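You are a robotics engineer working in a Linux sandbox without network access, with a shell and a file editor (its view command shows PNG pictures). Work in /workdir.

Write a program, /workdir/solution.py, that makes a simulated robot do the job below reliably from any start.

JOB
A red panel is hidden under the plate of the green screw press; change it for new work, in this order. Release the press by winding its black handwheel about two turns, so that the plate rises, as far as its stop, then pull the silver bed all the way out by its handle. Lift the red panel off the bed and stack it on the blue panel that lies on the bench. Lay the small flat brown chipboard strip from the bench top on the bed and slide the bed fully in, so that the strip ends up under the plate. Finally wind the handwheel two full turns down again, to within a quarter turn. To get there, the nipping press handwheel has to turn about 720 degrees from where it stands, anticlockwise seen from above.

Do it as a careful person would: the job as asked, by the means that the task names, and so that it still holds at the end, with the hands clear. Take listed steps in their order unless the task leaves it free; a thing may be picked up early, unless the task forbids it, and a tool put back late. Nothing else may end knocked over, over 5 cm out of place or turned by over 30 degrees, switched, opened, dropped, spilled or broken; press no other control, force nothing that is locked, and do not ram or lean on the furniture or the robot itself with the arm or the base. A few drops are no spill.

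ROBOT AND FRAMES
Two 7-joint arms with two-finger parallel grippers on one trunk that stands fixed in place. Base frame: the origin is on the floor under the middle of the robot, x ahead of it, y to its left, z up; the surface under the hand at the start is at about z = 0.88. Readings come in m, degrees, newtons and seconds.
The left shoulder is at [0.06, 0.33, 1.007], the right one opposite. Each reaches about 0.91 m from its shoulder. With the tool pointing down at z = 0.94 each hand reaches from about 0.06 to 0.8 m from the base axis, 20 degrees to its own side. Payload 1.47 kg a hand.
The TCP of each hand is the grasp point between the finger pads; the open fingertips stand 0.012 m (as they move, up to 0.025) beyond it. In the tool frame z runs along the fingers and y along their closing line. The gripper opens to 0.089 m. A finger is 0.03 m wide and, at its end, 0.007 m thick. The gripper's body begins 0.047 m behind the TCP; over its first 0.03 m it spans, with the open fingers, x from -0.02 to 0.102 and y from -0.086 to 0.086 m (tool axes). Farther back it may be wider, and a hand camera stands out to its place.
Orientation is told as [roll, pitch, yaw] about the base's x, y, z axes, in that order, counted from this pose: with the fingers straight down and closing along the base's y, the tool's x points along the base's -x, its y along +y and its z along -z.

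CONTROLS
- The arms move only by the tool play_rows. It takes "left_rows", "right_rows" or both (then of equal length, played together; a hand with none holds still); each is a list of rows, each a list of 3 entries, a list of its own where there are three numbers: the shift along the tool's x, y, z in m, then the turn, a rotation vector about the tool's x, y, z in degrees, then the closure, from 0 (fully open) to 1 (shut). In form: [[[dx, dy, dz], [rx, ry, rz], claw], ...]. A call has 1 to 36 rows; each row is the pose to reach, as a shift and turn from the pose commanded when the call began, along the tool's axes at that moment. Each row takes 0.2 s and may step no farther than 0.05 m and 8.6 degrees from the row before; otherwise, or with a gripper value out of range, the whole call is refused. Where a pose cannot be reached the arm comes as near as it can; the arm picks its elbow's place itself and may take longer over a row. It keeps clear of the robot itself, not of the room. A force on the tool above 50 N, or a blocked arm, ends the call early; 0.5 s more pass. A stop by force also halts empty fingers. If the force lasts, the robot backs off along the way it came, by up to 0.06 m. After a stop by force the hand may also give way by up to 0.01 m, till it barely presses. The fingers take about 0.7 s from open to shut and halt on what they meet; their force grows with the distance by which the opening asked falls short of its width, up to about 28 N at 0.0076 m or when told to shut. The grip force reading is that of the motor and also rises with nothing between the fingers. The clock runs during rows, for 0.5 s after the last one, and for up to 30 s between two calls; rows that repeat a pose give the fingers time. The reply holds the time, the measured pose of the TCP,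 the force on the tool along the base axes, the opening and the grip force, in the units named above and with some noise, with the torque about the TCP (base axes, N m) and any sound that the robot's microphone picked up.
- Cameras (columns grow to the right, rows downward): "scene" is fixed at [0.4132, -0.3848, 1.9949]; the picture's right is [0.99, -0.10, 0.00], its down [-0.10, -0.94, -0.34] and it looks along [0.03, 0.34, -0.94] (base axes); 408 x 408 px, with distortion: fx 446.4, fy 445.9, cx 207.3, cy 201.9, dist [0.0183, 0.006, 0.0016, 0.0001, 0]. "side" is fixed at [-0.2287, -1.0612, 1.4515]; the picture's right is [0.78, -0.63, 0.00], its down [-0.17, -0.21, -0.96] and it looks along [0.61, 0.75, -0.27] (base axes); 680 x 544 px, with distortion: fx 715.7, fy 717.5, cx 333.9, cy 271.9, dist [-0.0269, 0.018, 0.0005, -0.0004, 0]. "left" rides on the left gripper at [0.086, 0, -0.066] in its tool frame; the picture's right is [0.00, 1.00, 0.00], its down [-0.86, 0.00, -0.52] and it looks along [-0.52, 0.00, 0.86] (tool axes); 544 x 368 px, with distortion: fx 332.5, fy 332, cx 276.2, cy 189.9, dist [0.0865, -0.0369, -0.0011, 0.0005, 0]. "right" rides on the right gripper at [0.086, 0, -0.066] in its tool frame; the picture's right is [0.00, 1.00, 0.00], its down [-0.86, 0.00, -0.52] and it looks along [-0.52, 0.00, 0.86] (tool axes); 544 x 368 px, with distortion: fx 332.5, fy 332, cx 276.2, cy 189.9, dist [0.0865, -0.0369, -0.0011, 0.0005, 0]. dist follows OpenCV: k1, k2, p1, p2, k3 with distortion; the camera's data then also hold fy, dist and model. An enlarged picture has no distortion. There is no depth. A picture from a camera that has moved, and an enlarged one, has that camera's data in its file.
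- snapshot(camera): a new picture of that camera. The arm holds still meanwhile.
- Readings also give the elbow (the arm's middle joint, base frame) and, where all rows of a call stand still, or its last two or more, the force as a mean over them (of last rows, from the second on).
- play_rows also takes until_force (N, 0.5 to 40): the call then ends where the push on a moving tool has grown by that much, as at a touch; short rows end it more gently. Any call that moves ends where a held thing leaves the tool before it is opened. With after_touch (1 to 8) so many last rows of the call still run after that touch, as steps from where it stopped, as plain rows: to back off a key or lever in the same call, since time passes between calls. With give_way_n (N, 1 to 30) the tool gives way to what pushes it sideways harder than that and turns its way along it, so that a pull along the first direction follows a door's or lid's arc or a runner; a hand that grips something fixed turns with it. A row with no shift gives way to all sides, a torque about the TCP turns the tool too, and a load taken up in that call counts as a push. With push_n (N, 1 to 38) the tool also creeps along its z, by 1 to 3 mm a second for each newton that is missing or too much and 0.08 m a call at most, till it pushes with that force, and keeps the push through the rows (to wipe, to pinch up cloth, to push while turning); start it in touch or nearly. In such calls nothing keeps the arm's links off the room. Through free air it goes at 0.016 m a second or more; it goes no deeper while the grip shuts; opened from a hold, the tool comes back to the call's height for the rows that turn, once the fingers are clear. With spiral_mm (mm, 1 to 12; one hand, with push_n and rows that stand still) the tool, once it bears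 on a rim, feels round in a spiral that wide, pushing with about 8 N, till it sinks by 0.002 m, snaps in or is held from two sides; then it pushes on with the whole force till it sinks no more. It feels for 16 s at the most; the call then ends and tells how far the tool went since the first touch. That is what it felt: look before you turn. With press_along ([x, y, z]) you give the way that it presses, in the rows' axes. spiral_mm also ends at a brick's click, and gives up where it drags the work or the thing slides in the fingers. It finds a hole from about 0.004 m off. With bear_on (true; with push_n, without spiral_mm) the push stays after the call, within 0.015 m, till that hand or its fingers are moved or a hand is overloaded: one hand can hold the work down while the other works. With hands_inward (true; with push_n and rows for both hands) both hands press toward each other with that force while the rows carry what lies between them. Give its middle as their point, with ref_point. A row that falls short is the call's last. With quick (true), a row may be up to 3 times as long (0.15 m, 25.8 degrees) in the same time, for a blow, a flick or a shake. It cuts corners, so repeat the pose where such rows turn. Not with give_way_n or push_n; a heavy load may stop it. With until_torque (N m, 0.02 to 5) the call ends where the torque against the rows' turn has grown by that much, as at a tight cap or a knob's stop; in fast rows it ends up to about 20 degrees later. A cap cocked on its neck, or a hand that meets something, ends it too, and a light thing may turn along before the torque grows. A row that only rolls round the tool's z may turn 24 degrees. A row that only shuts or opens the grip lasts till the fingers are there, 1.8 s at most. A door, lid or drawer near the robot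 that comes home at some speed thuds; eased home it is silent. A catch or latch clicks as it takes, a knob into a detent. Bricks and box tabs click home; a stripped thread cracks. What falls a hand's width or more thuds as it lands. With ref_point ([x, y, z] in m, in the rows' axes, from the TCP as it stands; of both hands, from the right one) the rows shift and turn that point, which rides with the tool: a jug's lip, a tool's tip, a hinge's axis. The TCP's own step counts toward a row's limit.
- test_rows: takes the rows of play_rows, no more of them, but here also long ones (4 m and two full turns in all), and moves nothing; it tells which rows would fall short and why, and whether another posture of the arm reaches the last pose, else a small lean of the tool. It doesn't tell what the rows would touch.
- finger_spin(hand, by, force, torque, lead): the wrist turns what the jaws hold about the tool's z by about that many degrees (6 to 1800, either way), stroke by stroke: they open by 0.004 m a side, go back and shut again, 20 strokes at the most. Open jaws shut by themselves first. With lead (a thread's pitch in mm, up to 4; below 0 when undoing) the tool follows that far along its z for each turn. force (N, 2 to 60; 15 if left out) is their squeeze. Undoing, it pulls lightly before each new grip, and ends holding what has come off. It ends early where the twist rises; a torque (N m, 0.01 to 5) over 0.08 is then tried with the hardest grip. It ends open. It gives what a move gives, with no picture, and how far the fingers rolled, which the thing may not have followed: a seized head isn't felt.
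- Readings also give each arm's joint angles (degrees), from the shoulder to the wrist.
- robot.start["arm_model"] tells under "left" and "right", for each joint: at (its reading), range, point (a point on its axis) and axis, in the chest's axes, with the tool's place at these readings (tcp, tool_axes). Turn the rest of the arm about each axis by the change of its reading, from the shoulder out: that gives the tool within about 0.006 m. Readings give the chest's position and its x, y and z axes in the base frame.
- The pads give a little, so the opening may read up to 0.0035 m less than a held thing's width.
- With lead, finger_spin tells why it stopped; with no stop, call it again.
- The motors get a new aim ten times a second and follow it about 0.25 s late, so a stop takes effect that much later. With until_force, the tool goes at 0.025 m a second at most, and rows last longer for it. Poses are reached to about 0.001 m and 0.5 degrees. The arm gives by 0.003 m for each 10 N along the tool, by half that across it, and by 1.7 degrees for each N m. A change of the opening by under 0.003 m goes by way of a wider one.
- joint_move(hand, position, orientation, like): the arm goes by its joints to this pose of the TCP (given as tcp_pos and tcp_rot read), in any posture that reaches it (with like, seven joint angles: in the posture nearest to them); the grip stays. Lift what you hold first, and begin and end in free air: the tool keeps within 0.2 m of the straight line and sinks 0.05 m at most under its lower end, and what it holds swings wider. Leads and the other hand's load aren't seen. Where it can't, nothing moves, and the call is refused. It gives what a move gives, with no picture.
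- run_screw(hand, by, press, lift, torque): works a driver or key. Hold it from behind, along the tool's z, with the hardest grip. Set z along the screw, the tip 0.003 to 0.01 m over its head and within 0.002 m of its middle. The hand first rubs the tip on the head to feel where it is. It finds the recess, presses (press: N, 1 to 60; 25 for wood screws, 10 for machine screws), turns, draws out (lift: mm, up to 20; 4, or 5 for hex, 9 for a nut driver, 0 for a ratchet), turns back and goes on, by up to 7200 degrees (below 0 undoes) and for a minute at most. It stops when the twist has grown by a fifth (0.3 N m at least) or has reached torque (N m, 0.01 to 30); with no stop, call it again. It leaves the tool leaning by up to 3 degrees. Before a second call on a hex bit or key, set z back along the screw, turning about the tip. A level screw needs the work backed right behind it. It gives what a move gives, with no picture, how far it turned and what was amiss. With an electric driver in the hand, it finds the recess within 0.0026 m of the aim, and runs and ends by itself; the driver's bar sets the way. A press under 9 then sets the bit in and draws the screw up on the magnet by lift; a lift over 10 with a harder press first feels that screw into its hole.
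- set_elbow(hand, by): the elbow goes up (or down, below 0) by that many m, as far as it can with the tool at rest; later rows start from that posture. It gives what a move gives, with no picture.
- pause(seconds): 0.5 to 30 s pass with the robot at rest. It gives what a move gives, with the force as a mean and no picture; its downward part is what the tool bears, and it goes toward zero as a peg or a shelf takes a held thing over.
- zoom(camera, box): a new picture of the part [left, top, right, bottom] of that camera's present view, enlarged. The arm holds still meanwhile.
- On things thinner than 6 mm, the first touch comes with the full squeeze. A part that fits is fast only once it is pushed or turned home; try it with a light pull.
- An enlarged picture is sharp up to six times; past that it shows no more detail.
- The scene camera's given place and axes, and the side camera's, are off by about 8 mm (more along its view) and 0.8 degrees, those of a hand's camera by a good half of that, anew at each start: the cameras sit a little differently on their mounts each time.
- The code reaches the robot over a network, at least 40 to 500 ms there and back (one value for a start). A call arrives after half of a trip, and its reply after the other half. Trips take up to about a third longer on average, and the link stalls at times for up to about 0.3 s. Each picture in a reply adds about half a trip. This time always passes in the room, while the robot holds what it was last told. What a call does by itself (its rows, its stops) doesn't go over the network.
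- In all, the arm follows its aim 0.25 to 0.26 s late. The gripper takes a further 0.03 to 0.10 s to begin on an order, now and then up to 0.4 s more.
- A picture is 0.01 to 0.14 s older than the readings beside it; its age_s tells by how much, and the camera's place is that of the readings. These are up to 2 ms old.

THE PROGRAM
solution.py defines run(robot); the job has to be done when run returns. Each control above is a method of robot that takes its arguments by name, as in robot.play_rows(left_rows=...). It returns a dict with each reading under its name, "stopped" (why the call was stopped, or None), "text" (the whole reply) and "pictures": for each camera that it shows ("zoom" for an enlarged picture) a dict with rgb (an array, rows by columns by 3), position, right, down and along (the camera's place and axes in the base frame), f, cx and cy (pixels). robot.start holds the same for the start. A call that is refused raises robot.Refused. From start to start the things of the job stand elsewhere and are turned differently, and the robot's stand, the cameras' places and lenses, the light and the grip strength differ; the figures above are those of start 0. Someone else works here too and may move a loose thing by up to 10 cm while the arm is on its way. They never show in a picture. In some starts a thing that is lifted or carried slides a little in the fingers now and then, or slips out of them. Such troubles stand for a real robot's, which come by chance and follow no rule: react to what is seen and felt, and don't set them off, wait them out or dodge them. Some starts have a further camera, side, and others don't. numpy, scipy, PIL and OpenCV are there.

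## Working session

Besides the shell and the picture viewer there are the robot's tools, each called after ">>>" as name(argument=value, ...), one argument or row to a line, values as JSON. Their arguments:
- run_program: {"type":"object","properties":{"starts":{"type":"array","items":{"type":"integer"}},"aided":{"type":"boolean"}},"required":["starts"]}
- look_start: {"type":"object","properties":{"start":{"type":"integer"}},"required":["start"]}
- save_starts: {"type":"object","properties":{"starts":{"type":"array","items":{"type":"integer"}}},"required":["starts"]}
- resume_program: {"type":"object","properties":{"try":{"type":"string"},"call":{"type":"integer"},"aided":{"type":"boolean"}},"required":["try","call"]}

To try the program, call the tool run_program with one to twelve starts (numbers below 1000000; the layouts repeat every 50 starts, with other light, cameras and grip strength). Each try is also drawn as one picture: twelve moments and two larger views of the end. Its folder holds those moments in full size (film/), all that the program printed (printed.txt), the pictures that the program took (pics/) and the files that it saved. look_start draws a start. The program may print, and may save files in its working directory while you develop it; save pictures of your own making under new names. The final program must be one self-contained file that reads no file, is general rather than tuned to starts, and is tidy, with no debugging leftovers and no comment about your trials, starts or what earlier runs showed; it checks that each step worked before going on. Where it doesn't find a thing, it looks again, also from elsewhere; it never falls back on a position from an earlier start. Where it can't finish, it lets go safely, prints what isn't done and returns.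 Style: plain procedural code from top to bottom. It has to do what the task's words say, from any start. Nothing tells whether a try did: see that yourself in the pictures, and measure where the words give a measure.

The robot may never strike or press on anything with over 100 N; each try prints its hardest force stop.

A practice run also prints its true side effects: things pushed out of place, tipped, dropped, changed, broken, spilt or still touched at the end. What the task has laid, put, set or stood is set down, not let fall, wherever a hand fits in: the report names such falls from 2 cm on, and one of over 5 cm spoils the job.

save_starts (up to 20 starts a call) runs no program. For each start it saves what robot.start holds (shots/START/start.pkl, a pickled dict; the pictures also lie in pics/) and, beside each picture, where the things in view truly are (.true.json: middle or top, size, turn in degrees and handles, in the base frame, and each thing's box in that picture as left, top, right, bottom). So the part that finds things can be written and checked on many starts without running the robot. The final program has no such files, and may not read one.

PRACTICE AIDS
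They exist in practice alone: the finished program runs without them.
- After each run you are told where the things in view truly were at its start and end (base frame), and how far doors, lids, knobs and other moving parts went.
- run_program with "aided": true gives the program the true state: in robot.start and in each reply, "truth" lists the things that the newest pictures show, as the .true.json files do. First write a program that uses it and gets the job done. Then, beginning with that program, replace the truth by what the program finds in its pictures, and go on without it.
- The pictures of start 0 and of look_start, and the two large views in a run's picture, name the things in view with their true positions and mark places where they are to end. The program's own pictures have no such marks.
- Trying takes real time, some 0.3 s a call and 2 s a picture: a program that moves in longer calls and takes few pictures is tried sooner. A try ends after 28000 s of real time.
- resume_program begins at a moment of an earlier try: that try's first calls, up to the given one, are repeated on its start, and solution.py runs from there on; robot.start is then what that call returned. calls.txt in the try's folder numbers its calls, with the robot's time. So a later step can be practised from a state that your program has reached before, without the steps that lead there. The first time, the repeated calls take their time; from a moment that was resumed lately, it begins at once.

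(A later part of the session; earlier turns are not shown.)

>>> run_program(
  starts=[30,31,32,33,34,35,36,37,38,39],
  aided=false,
)

```text
start 30: the program ran to its end; ended at 794 s after 276 calls; force stops 1, the hardest at 50 N; side effects: none; picture: runs/036_start30/film.png
truly, at the start (base frame, m): nipping press handwheel middle [0.783, 0.07, 1.146], turned to 719.6 degrees (shut 0.0, open 1080.0); nipping press bed middle [0.757, 0.07, 0.917], slid to 0.0 (shut 0.0, open 0.15); paper-faced lid panel middle [0.462, -0.009, 0.885], turned 48.0 degrees; chipboard offcut middle [0.588, 0.442, 0.882], turned 6.0 degrees
truly, at the end (base frame, m): nipping press handwheel middle [0.783, 0.069, 1.146], turned to 717.6 degrees (shut 0.0, open 1080.0); nipping press bed middle [0.757, 0.07, 0.917], slid to -0.0 (shut 0.0, open 0.15); paper-faced lid panel middle [0.463, -0.01, 0.895], turned -132.0 degrees; paper-faced lid panel middle [0.462, -0.009, 0.885], turned 48.0 degrees; chipboard offcut middle [0.796, 0.069, 0.925], turned 0.0 degrees; foil press switch middle [0.733, 0.435, 1.108], turned to -8.0 degrees (shut -8.0, open 8.0); foil press dial middle [0.728, 0.512, 1.108], turned to -60.0 degrees (shut -60.0, open 60.0); sanding block middle [0.67, -0.37, 0.895], turned 0.0 degrees; foil press lever middle [0.83, 0.383, 1.26], turned to -0.0 degrees (shut 0.0, open 60.0); empty tape core middle [0.645, -0.48, 0.889], turned -90.0 degrees
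truly, parts that move: nipping press handwheel turns from 0 (shut) to 1080 (open) degrees: 719.6 at the start, -0 to 719.6 on the way, 717.6 at the end; nipping press bed slides from 0 (shut) to 150 (open) mm: 0 at the start, 0 to 150 on the way, -0 at the end; foil press switch turns from -8 (shut) to 8 (open) degrees: -8 at the start, -8 to -8 on the way, -8 at the end; foil press dial turns from -60 (shut) to 60 (open) degrees: -60 at the start, -60 to -60 on the way, -60 at the end; foil press lever turns from 0 (shut) to 60 (open) degrees: -0 at the start, -0 to -0 on the way, -0 at the end; panels drawer slides from 0 (shut) to 340 (open) mm: 0 at the start, 0 to 0 on the way, 0 at the end; nipping press platen slides from 0 (shut) to 27 (open) mm: 18 at the start, 0 to 18 on the way, 17.9 at the end; hot foil head slides from 0 (shut) to 40 (open) mm: -0 at the start, -0 to -0 on the way, -0 at the end
The job is done.

start 31: the program ran to its end; ended at 590 s after 240 calls; force stops 0; side effects: none; picture: runs/036_start31/film.png
truly, at the start (base frame, m): nipping press handwheel middle [0.733, 0.02, 1.146], turned to 719.6 degrees (shut 0.0, open 1080.0); nipping press bed middle [0.707, 0.02, 0.917], slid to 0.0 (shut 0.0, open 0.15); paper-faced lid panel middle [0.745, 0.02, 0.927], turned -90.0 degrees; paper-faced lid panel middle [0.482, -0.003, 0.885], turned -115.0 degrees; chipboard offcut middle [0.467, 0.394, 0.882], turned 29.0 degrees; nipping press bed plate top [0.745, 0.02, 0.922], turned -90.0 degrees
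truly, at the end (base frame, m): nipping press handwheel middle [0.733, 0.02, 1.146], turned to 719.3 degrees (shut 0.0, open 1080.0); nipping press bed middle [0.707, 0.02, 0.917], slid to -0.0 (shut 0.0, open 0.15); paper-faced lid panel middle [0.482, -0.003, 0.895], turned -115.0 degrees; paper-faced lid panel middle [0.482, -0.003, 0.885], turned -115.0 degrees; chipboard offcut middle [0.745, 0.02, 0.925], turned 0.0 degrees; foil press switch middle [0.683, 0.385, 1.108], turned to -8.0 degrees (shut -8.0, open 8.0); foil press dial middle [0.678, 0.462, 1.108], turned to -60.0 degrees (shut -60.0, open 60.0); foil press lever middle [0.78, 0.333, 1.26], turned to -0.0 degrees (shut 0.0, open 60.0); sanding block middle [0.62, -0.42, 0.895], turned 0.0 degrees; hot foil head middle [0.745, 0.424, 1.008], slid to -0.0 (shut 0.0, open 0.04); paste brush middle [0.68, -0.335, 0.888], turned 0.0 degrees; foil press bed middle [0.707, 0.43, 0.917], slid to 0.0 (shut 0.0, open 0.15); empty tape core middle [0.595, -0.53, 0.889], turned -90.0 degrees; paper-faced lid panel middle [0.713, 0.24, 0.885], turned 0.0 degrees
truly, parts that move: nipping press handwheel turns from 0 (shut) to 1080 (open) degrees: 719.6 at the start, -0 to 719.6 on the way, 719.3 at the end; nipping press bed slides from 0 (shut) to 150 (open) mm: 0 at the start, 0 to 150 on the way, -0 at the end; foil press switch turns from -8 (shut) to 8 (open) degrees: -8 at the start, -8 to -8 on the way, -8 at the end; foil press dial turns from -60 (shut) to 60 (open) degrees: -60 at the start, -60 to -60 on the way, -60 at the end; foil press lever turns from 0 (shut) to 60 (open) degrees: -0 at the start, -0 to -0 on the way, -0 at the end; hot foil head slides from 0 (shut) to 40 (open) mm: -0 at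 the start, -0 to -0 on the way, -0 at the end; foil press bed slides from 0 (shut) to 150 (open) mm: 0 at the start, 0 to 0 on the way, 0 at the end; nipping press platen slides from 0 (shut) to 27 (open) mm: 18 at the start, 0 to 18 on the way, 18 at the end
The job is done.

start 32: the program ran to its end; ended at 606 s after 214 calls; force stops 0; side effects: none; picture: runs/036_start32/film.png
truly, at the start (base frame, m): nipping press handwheel middle [0.783, 0.02, 1.146], turned to 719.6 degrees (shut 0.0, open 1080.0); nipping press bed middle [0.757, 0.02, 0.917], slid to 0.0 (shut 0.0, open 0.15); paper-faced lid panel middle [0.795, 0.02, 0.927], turned -90.0 degrees; paper-faced lid panel middle [0.376, 0.048, 0.885], turned 136.0 degrees; chipboard offcut middle [0.336, 0.214, 0.882], turned 130.0 degrees
truly, at the end (base frame, m): nipping press handwheel middle [0.783, 0.019, 1.146], turned to 717.6 degrees (shut 0.0, open 1080.0); nipping press bed middle [0.757, 0.02, 0.917], slid to -0.0 (shut 0.0, open 0.15); paper-faced lid panel middle [0.377, 0.046, 0.895], turned 136.0 degrees; paper-faced lid panel middle [0.376, 0.048, 0.885], turned 136.0 degrees; chipboard offcut middle [0.796, 0.019, 0.925], turned -179.0 degrees; foil press switch middle [0.733, 0.385, 1.108], turned to -8.0 degrees (shut -8.0, open 8.0); foil press dial middle [0.728, 0.462, 1.108], turned to -60.0 degrees (shut -60.0, open 60.0); foil press lever middle [0.83, 0.333, 1.26], turned to -0.0 degrees (shut 0.0, open 60.0); sanding block middle [0.67, -0.42, 0.895], turned 0.0 degrees; hot foil head middle [0.795, 0.424, 1.008], slid to -0.0 (shut 0.0, open 0.04)
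truly, parts that move: nipping press handwheel turns from 0 (shut) to 1080 (open) degrees: 719.6 at the start, -0 to 719.6 on the way, 717.6 at the end; nipping press bed slides from 0 (shut) to 150 (open) mm: 0 at the start, 0 to 150 on the way, -0 at the end; foil press switch turns from -8 (shut) to 8 (open) degrees: -8 at the start, -8 to -8 on the way, -8 at the end; foil press dial turns from -60 (shut) to 60 (open) degrees: -60 at the start, -60 to -60 on the way, -60 at the end; foil press lever turns from 0 (shut) to 60 (open) degrees: -0 at the start, -0 to -0 on the way, -0 at the end; hot foil head slides from 0 (shut) to 40 (open) mm: -0 at the start, -0 to -0 on the way, -0 at the end; panels drawer slides from 0 (shut) to 340 (open) mm: 0 at the start, 0 to 0 on the way, 0 at the end; nipping press platen slides from 0 (shut) to 27 (open) mm: 18 at the start, 0 to 18 on the way, 17.9 at the end
The job is done.

start 33: the program ran to its end; ended at 644 s after 230 calls; force stops 0; side effects: none; picture: runs/036_start33/film.png
truly, at the start (base frame, m): nipping press handwheel middle [0.733, 0.07, 1.146], turned to 719.6 degrees (shut 0.0, open 1080.0); nipping press bed middle [0.707, 0.07, 0.917], slid to 0.0 (shut 0.0, open 0.15); paper-faced lid panel middle [0.745, 0.07, 0.927], turned -90.0 degrees; paper-faced lid panel middle [0.449, 0.055, 0.885], turned 48.0 degrees; chipboard offcut middle [0.35, 0.491, 0.882], turned -20.0 degrees
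truly, at the end (base frame, m): nipping press handwheel middle [0.733, 0.07, 1.146], turned to 719.8 degrees (shut 0.0, open 1080.0); nipping press bed middle [0.707, 0.07, 0.917], slid to -0.0 (shut 0.0, open 0.15); paper-faced lid panel middle [0.449, 0.056, 0.895], turned 48.0 degrees; paper-faced lid panel middle [0.449, 0.055, 0.885], turned 48.0 degrees; chipboard offcut middle [0.746, 0.069, 0.925], turned 0.0 degrees; foil press switch middle [0.683, 0.435, 1.108], turned to -8.0 degrees (shut -8.0, open 8.0); foil press dial middle [0.678, 0.512, 1.108], turned to -60.0 degrees (shut -60.0, open 60.0); foil press lever middle [0.78, 0.383, 1.26], turned to -0.0 degrees (shut 0.0, open 60.0); sanding block middle [0.62, -0.37, 0.895], turned 0.0 degrees; empty tape core middle [0.595, -0.48, 0.889], turned -90.0 degrees; paper-faced lid panel middle [0.678, 0.29, 0.885], turned 0.0 degrees; hot foil head middle [0.745, 0.474, 1.008], slid to -0.0 (shut 0.0, open 0.04); paste brush middle [0.68, -0.285, 0.888], turned 0.0 degrees
truly, parts that move: nipping press handwheel turns from 0 (shut) to 1080 (open) degrees: 719.6 at the start, -0 to 719.8 on the way, 719.8 at the end; nipping press bed slides from 0 (shut) to 150 (open) mm: 0 at the start, 0 to 150 on the way, -0 at the end; foil press switch turns from -8 (shut) to 8 (open) degrees: -8 at the start, -8 to -8 on the way, -8 at the end; foil press dial turns from -60 (shut) to 60 (open) degrees: -60 at the start, -60 to -60 on the way, -60 at the end; foil press lever turns from 0 (shut) to 60 (open) degrees: -0 at the start, -0 to -0 on the way, -0 at the end; hot foil head slides from 0 (shut) to 40 (open) mm: -0 at the start, -0 to -0 on the way, -0 at the end; nipping press platen slides from 0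 (shut) to 27 (open) mm: 18 at the start, 0 to 18 on the way, 18 at the end; panels drawer slides from 0 (shut) to 340 (open) mm: 0 at the start, 0 to 0 on the way, 0 at the end
The job is done.

start 34: the program ran to its end; ended at 756 s after 292 calls; force stops 0; side effects: none; picture: runs/036_start34/film.png
truly, at the start (base frame, m): nipping press handwheel middle [0.733, 0.07, 1.146], turned to 719.6 degrees (shut 0.0, open 1080.0); nipping press bed middle [0.707, 0.07, 0.917], slid to 0.0 (shut 0.0, open 0.15); paper-faced lid panel middle [0.745, 0.07, 0.927], turned -90.0 degrees; paper-faced lid panel middle [0.497, 0.04, 0.885], turned 93.0 degrees; chipboard offcut middle [0.566, 0.2, 0.882], turned -38.0 degrees
truly, at the end (base frame, m): nipping press handwheel middle [0.733, 0.07, 1.146], turned to 720.3 degrees (shut 0.0, open 1080.0); nipping press bed middle [0.707, 0.07, 0.917], slid to 0.0 (shut 0.0, open 0.15); paper-faced lid panel middle [0.495, 0.039, 0.895], turned -87.0 degrees; paper-faced lid panel middle [0.497, 0.04, 0.885], turned 93.0 degrees; chipboard offcut middle [0.746, 0.07, 0.925], turned 0.0 degrees; foil press switch middle [0.683, 0.435, 1.108], turned to -8.0 degrees (shut -8.0, open 8.0); foil press dial middle [0.678, 0.512, 1.108], turned to -60.0 degrees (shut -60.0, open 60.0); foil press lever middle [0.78, 0.383, 1.26], turned to -0.0 degrees (shut 0.0, open 60.0); sanding block middle [0.62, -0.37, 0.895], turned 0.0 degrees; empty tape core middle [0.595, -0.48, 0.889], turned -90.0 degrees; hot foil head middle [0.745, 0.474, 1.008], slid to -0.0 (shut 0.0, open 0.04); paste brush middle [0.68, -0.285, 0.888], turned 0.0 degrees; paper-faced lid panel middle [0.716, 0.29, 0.885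], turned 0.0 degrees
truly, parts that move: nipping press handwheel turns from 0 (shut) to 1080 (open) degrees: 719.6 at the start, -0 to 720.3 on the way, 720.3 at the end; nipping press bed slides from 0 (shut) to 150 (open) mm: 0 at the start, 0 to 150 on the way, 0 at the end; foil press switch turns from -8 (shut) to 8 (open) degrees: -8 at the start, -8 to -8 on the way, -8 at the end; foil press dial turns from -60 (shut) to 60 (open) degrees: -60 at the start, -60 to -60 on the way, -60 at the end; foil press lever turns from 0 (shut) to 60 (open) degrees: -0 at the start, -0 to -0 on the way, -0 at the end; hot foil head slides from 0 (shut) to 40 (open) mm: -0 at the start, -0 to -0 on the way, -0 at the end; nipping press platen slides from 0 (shut) to 27 (open) mm: 18 at the start, 0 to 18 on the way, 18 at the end; panels drawer slides from 0 (shut) to 340 (open) mm: 0 at the start, 0 to 0 on the way, 0 at the end
The job is done.

start 35: the program ran to its end; ended at 619 s after 252 calls; force stops 0; side effects: none; picture: runs/036_start35/film.png
truly, at the start (base frame, m): nipping press handwheel middle [0.733, 0.02, 1.146], turned to 719.6 degrees (shut 0.0, open 1080.0); nipping press bed middle [0.707, 0.02, 0.917], slid to 0.0 (shut 0.0, open 0.15); paper-faced lid panel middle [0.495, -0.093, 0.885], turned -161.0 degrees; chipboard offcut middle [0.396, 0.148, 0.882], turned 169.0 degrees
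truly, at the end (base frame, m): nipping press handwheel middle [0.733, 0.019, 1.146], turned to 716.4 degrees (shut 0.0, open 1080.0); nipping press bed middle [0.707, 0.02, 0.917], slid to -0.0 (shut 0.0, open 0.15); paper-faced lid panel middle [0.497, -0.092, 0.895], turned 18.0 degrees; paper-faced lid panel middle [0.495, -0.093, 0.885], turned -161.0 degrees; chipboard offcut middle [0.746, 0.019, 0.925], turned -180.0 degrees; foil press switch middle [0.683, 0.385, 1.108], turned to -8.0 degrees (shut -8.0, open 8.0); paper-faced lid panel middle [0.577, 0.24, 0.885], turned 0.0 degrees; sanding block middle [0.62, -0.42, 0.895], turned 0.0 degrees; hot foil head middle [0.745, 0.424, 1.008], slid to -0.0 (shut 0.0, open 0.04); paste brush middle [0.68, -0.335, 0.888], turned 0.0 degrees; foil press bed middle [0.707, 0.43, 0.917], slid to 0.0 (shut 0.0, open 0.15); empty tape core middle [0.595, -0.53, 0.889], turned -90.0 degrees
truly, parts that move: nipping press handwheel turns from 0 (shut) to 1080 (open) degrees: 719.6 at the start, -0 to 719.6 on the way, 716.4 at the end; nipping press bed slides from 0 (shut) to 150 (open) mm: 0 at the start, 0 to 150 on the way, -0 at the end; foil press switch turns from -8 (shut) to 8 (open) degrees: -8 at the start, -8 to -8 on the way, -8 at the end; hot foil head slides from 0 (shut) to 40 (open) mm: -0 at the start, -0 to -0 on the way, -0 at the end; foil press bed slides from 0 (shut) to 150 (open) mm: 0 at the start, 0 to 0 on the way, 0 at the end; nipping press platen slides from 0 (shut) to 27 (open) mm: 18 at the start, 0 to 18 on the way, 17.9 at the end; foil press lever turns from 0 (shut) to 60 (open) degrees: -0 at the start, -0 to -0 on the way, -0 at the end; panels drawer slides from 0 (shut)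 to 340 (open) mm: 0 at the start, 0 to 0 on the way, 0 at the end
The job is done.

start 36: the program ran to its end; ended at 639 s after 265 calls; force stops 0; side effects: none; picture: runs/036_start36/film.png
truly, at the start (base frame, m): nipping press handwheel middle [0.733, -0.03, 1.146], turned to 719.6 degrees (shut 0.0, open 1080.0); nipping press bed middle [0.707, -0.03, 0.917], slid to 0.0 (shut 0.0, open 0.15); paper-faced lid panel middle [0.745, -0.03, 0.927], turned -90.0 degrees; paper-faced lid panel middle [0.385, -0.356, 0.885], turned -177.0 degrees; chipboard offcut middle [0.405, 0.228, 0.882], turned -153.0 degrees
truly, at the end (base frame, m): nipping press handwheel middle [0.733, -0.031, 1.146], turned to 718.2 degrees (shut 0.0, open 1080.0); nipping press bed middle [0.707, -0.03, 0.917], slid to -0.0 (shut 0.0, open 0.15); paper-faced lid panel middle [0.387, -0.356, 0.895], turned 2.0 degrees; paper-faced lid panel middle [0.384, -0.356, 0.885], turned -177.0 degrees; chipboard offcut middle [0.746, -0.031, 0.925], turned 180.0 degrees; foil press switch middle [0.683, 0.335, 1.108], turned to -8.0 degrees (shut -8.0, open 8.0); foil press dial middle [0.678, 0.412, 1.108], turned to -60.0 degrees (shut -60.0, open 60.0); foil press lever middle [0.78, 0.283, 1.26], turned to -0.0 degrees (shut 0.0, open 60.0); hot foil head middle [0.745, 0.374, 1.008], slid to -0.0 (shut 0.0, open 0.04); sanding block middle [0.62, -0.47, 0.895], turned 0.0 degrees; foil press bed middle [0.707, 0.38, 0.917], slid to 0.0 (shut 0.0, open 0.15); paste brush middle [0.68, -0.385, 0.888], turned 0.0 degrees; paper-faced lid panel middle [0.677, 0.19, 0.885], turned 0.0 degrees
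truly, parts that move: nipping press handwheel turns from 0 (shut) to 1080 (open) degrees: 719.6 at the start, -0 to 719.6 on the way, 718.2 at the end; nipping press bed slides from 0 (shut) to 150 (open) mm: 0 at the start, 0 to 150 on the way, -0 at the end; foil press switch turns from -8 (shut) to 8 (open) degrees: -8 at the start, -8 to -8 on the way, -8 at the end; foil press dial turns from -60 (shut) to 60 (open) degrees: -60 at the start, -60 to -60 on the way, -60 at the end; foil press lever turns from 0 (shut) to 60 (open) degrees: -0 at the start, -0 to -0 on the way, -0 at the end; hot foil head slides from 0 (shut) to 40 (open) mm: -0 at the start, -0 to -0 on the way, -0 at the end; foil press bed slides from 0 (shut) to 150 (open) mm: 0 at the start, 0 to 0 on the way, 0 at the end; nipping press platen slides from 0 (shut) to 27 (open) mm: 18 at the start, 0 to 18 on the way, 18 at the end
The job is done.

start 37: the program ran to its end; ended at 765 s after 312 calls; force stops 0; side effects: none; picture: runs/036_start37/film.png
truly, at the start (base frame, m): nipping press handwheel middle [0.733, 0.02, 1.146], turned to 719.6 degrees (shut 0.0, open 1080.0); nipping press bed middle [0.707, 0.02, 0.917], slid to 0.0 (shut 0.0, open 0.15); paper-faced lid panel middle [0.745, 0.02, 0.927], turned -90.0 degrees; paper-faced lid panel middle [0.363, -0.005, 0.885], turned -45.0 degrees; chipboard offcut middle [0.32, 0.207, 0.882], turned 86.0 degrees
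truly, at the end (base frame, m): nipping press handwheel middle [0.733, 0.02, 1.146], turned to 719.8 degrees (shut 0.0, open 1080.0); nipping press bed middle [0.707, 0.02, 0.917], slid to -0.0 (shut 0.0, open 0.15); paper-faced lid panel middle [0.365, -0.004, 0.895], turned 135.0 degrees; paper-faced lid panel middle [0.363, -0.005, 0.885], turned -45.0 degrees; chipboard offcut middle [0.745, 0.02, 0.925], turned 0.0 degrees; foil press switch middle [0.683, 0.385, 1.108], turned to -8.0 degrees (shut -8.0, open 8.0); foil press dial middle [0.678, 0.462, 1.108], turned to -60.0 degrees (shut -60.0, open 60.0); foil press lever middle [0.78, 0.333, 1.26], turned to -0.0 degrees (shut 0.0, open 60.0); paper-faced lid panel middle [0.562, 0.24, 0.885], turned 0.0 degrees; sanding block middle [0.62, -0.42, 0.895], turned 0.0 degrees; hot foil head middle [0.745, 0.424, 1.008], slid to -0.0 (shut 0.0, open 0.04); paste brush middle [0.68, -0.335, 0.888], turned 0.0 degrees; foil press bed middle [0.707, 0.43, 0.917], slid to 0.0 (shut 0.0, open 0.15); empty tape core middle [0.595, -0.53, 0.889], turned -90.0 degrees
truly, parts that move: nipping press handwheel turns from 0 (shut) to 1080 (open) degrees: 719.6 at the start, -0 to 719.8 on the way, 719.8 at the end; nipping press bed slides from 0 (shut) to 150 (open) mm: 0 at the start, 0 to 150 on the way, -0 at the end; foil press switch turns from -8 (shut) to 8 (open) degrees: -8 at the start, -8 to -8 on the way, -8 at the end; foil press dial turns from -60 (shut) to 60 (open) degrees: -60 at the start, -60 to -60 on the way, -60 at the end; foil press lever turns from 0 (shut) to 60 (open) degrees: -0 at the start, -0 to -0 on the way, -0 at the end; hot foil head slides from 0 (shut) to 40 (open) mm: -0 at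 the start, -0 to -0 on the way, -0 at the end; foil press bed slides from 0 (shut) to 150 (open) mm: 0 at the start, 0 to 0 on the way, 0 at the end; nipping press platen slides from 0 (shut) to 27 (open) mm: 18 at the start, 0 to 18 on the way, 18 at the end
The job is done.

start 38: the program ran to its end; ended at 517 s after 208 calls; force stops 0; side effects: none; picture: runs/036_start38/film.png
truly, at the start (base frame, m): nipping press handwheel middle [0.733, 0.02, 1.146], turned to 719.6 degrees (shut 0.0, open 1080.0); nipping press bed middle [0.707, 0.02, 0.917], slid to 0.0 (shut 0.0, open 0.15); paper-faced lid panel middle [0.745, 0.02, 0.927], turned -90.0 degrees; paper-faced lid panel middle [0.427, -0.194, 0.885], turned -161.0 degrees; chipboard offcut middle [0.417, 0.396, 0.882], turned -134.0 degrees
truly, at the end (base frame, m): nipping press handwheel middle [0.733, 0.02, 1.146], turned to 718.6 degrees (shut 0.0, open 1080.0); nipping press bed middle [0.707, 0.02, 0.917], slid to -0.0 (shut 0.0, open 0.15); paper-faced lid panel middle [0.428, -0.194, 0.895], turned -162.0 degrees; paper-faced lid panel middle [0.427, -0.194, 0.885], turned -161.0 degrees; chipboard offcut middle [0.747, 0.02, 0.925], turned -180.0 degrees; foil press switch middle [0.683, 0.385, 1.108], turned to -8.0 degrees (shut -8.0, open 8.0); foil press dial middle [0.678, 0.462, 1.108], turned to -60.0 degrees (shut -60.0, open 60.0); foil press lever middle [0.78, 0.333, 1.26], turned to -0.0 degrees (shut 0.0, open 60.0); paper-faced lid panel middle [0.599, 0.24, 0.885], turned 0.0 degrees; sanding block middle [0.62, -0.42, 0.895], turned 0.0 degrees; hot foil head middle [0.745, 0.424, 1.008], slid to -0.0 (shut 0.0, open 0.04); paste brush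 middle [0.68, -0.335, 0.888], turned 0.0 degrees; empty tape core middle [0.595, -0.53, 0.889], turned -90.0 degrees; foil press bed middle [0.707, 0.43, 0.917], slid to 0.0 (shut 0.0, open 0.15)
truly, parts that move: nipping press handwheel turns from 0 (shut) to 1080 (open) degrees: 719.6 at the start, -0 to 719.6 on the way, 718.6 at the end; nipping press bed slides from 0 (shut) to 150 (open) mm: 0 at the start, 0 to 150 on the way, -0 at the end; foil press switch turns from -8 (shut) to 8 (open) degrees: -8 at the start, -8 to -8 on the way, -8 at the end; foil press dial turns from -60 (shut) to 60 (open) degrees: -60 at the start, -60 to -60 on the way, -60 at the end; foil press lever turns from 0 (shut) to 60 (open) degrees: -0 at the start, -0 to -0 on the way, -0 at the end; hot foil head slides from 0 (shut) to 40 (open) mm: -0 at the start, -0 to -0 on the way, -0 at the end; foil press bed slides from 0 (shut) to 150 (open) mm: 0 at the start, 0 to 0 on the way, 0 at the end; nipping press platen slides from 0 (shut) to 27 (open) mm: 18 at the start, 0 to 18 on the way, 18 at the end
The job is done.

start 39: the program ran to its end; ended at 732 s after 243 calls; force stops 0; side effects: none; picture: runs/036_start39/film.png
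truly, at the start (base frame, m): nipping press handwheel middle [0.783, 0.07, 1.146], turned to 719.6 degrees (shut 0.0, open 1080.0); nipping press bed middle [0.757, 0.07, 0.917], slid to 0.0 (shut 0.0, open 0.15); paper-faced lid panel middle [0.432, 0.031, 0.885], turned -21.0 degrees; chipboard offcut middle [0.343, 0.389, 0.882], turned -165.0 degrees; nipping press bed plate top [0.795, 0.07, 0.922], turned -90.0 degrees
truly, at the end (base frame, m): nipping press handwheel middle [0.783, 0.069, 1.146], turned to 718.4 degrees (shut 0.0, open 1080.0); nipping press bed middle [0.757, 0.07, 0.917], slid to -0.0 (shut 0.0, open 0.15); paper-faced lid panel middle [0.433, 0.029, 0.895], turned 160.0 degrees; paper-faced lid panel middle [0.432, 0.031, 0.885], turned -21.0 degrees; chipboard offcut middle [0.799, 0.069, 0.925], turned 180.0 degrees; foil press switch middle [0.733, 0.435, 1.108], turned to -8.0 degrees (shut -8.0, open 8.0); paper-faced lid panel middle [0.612, 0.29, 0.885], turned 0.0 degrees; foil press dial middle [0.728, 0.512, 1.108], turned to -60.0 degrees (shut -60.0, open 60.0); sanding block middle [0.67, -0.37, 0.895], turned 0.0 degrees; foil press lever middle [0.83, 0.383, 1.26], turned to -0.0 degrees (shut 0.0, open 60.0); empty tape core middle [0.645, -0.48, 0.889], turned -90.0 degrees
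truly, parts that move: nipping press handwheel turns from 0 (shut) to 1080 (open) degrees: 719.6 at the start, -0 to 719.6 on the way, 718.4 at the end; nipping press bed slides from 0 (shut) to 150 (open) mm: 0 at the start, 0 to 150 on the way, -0 at the end; foil press switch turns from -8 (shut) to 8 (open) degrees: -8 at the start, -8 to -8 on the way, -8 at the end; foil press dial turns from -60 (shut) to 60 (open) degrees: -60 at the start, -60 to -60 on the way, -60 at the end; foil press lever turns from 0 (shut) to 60 (open) degrees: -0 at the start, -0 to -0 on the way, -0 at the end; panels drawer slides from 0 (shut) to 340 (open) mm: 0 at the start, 0 to 0 on the way, 0 at the end; nipping press platen slides from 0 (shut) to 27 (open) mm: 18 at the start, 0 to 18 on the way, 18 at the end; hot foil head slides from 0 (shut) to 40 (open) mm: -0 at the start, -0 to -0 on the way, -0 at the end
The job is done.
```

```bash
cd /workdir && cp solution.py v/final_036.py; ls runs/036_start30 | head; head -c 700 runs/036_start30/calls.txt; echo; for s in 30 31 32 33 34 35 36 37 38 39; do echo -n "$s: "; grep -oE "left the tool|its limit|blocked|out of reach|thud" runs/036_start$s/calls.txt | sort | uniq -c | tr '\n' ' '; echo; done; grep -n -B2 -A1 "limit" runs/036_start30/calls.txt | cut -c1-260
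```

```text
calls.txt
film
film.png
pics
printed.txt
solution.py
1 3.8 s joint_move
2 7.5 s joint_move
3 7.8 s snapshot
4 8.3 s snapshot
5 10.4 s play_rows
6 10.7 s snapshot
7 11.1 s snapshot
8 13.1 s play_rows
9 13.3 s snapshot
10 13.8 s snapshot
11 25.8 s play_rows
12 29.9 s play_rows
13 32.2 s joint_move
14 32.5 s snapshot
15 36.4 s play_rows
16 38.5 s play_rows
17 39.7 s play_rows
18 40.0 s snapshot
19 46.3 s play_rows
20 48.1 s play_rows
21 51.0 s play_rows
22 52.3 s pause
23 52.6 s snapshot
24 56.4 s play_rows
25 58.6 s play_rows
26 59.8 s play_rows
27 60.1 s snapshot
28 65.4 s play_rows
29 67.6 s play_rows
30 68.8 s play_rows
31 69.1 s snapshot
32 74.8 s play_rows
33 77.0 s play_rows
34 78.2 s play_rows
35 78.5 s snapshot
36 84.0 s play_rows
37 86.
30: 
31: 
32: 
33: 
34: 
35: 
36: 
37: 
38: 
39: 
```

View /workdir/runs/036_start30/film.png

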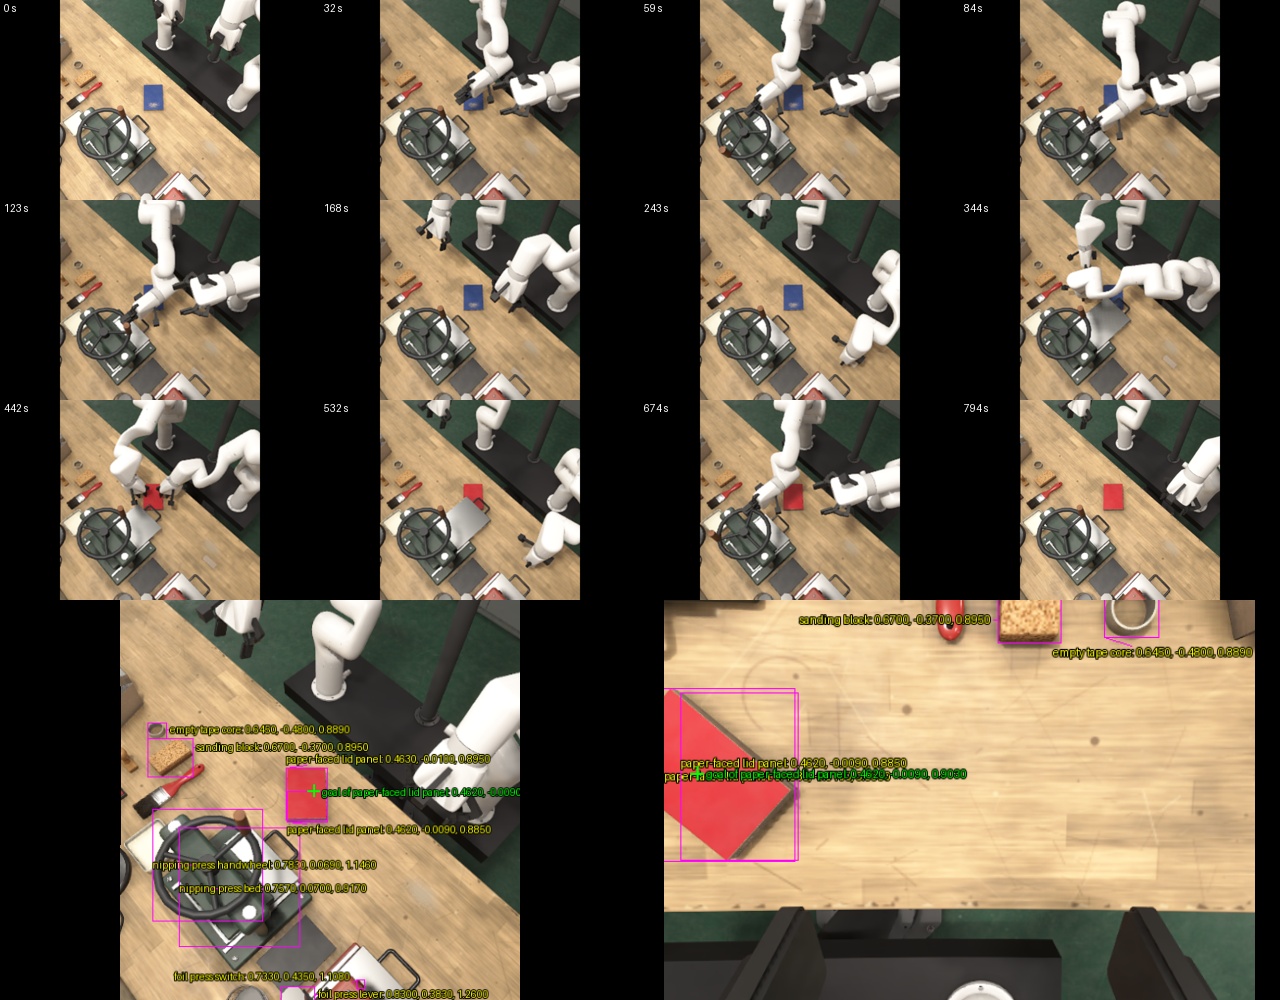

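```bash
cd /workdir && cmp solution.py v/final_036.py && echo same && wc -l solution.py && ls runs | tail -15 && cat runs/036_start30/printed.txt | head -40
```

```text
same
1533 solution.py
035_start218
035_start219
035_start222
035_start225
035_start226
036_start30
036_start31
036_start32
036_start33
036_start34
036_start35
036_start36
036_start37
036_start38
036_start39
The job is done.
```

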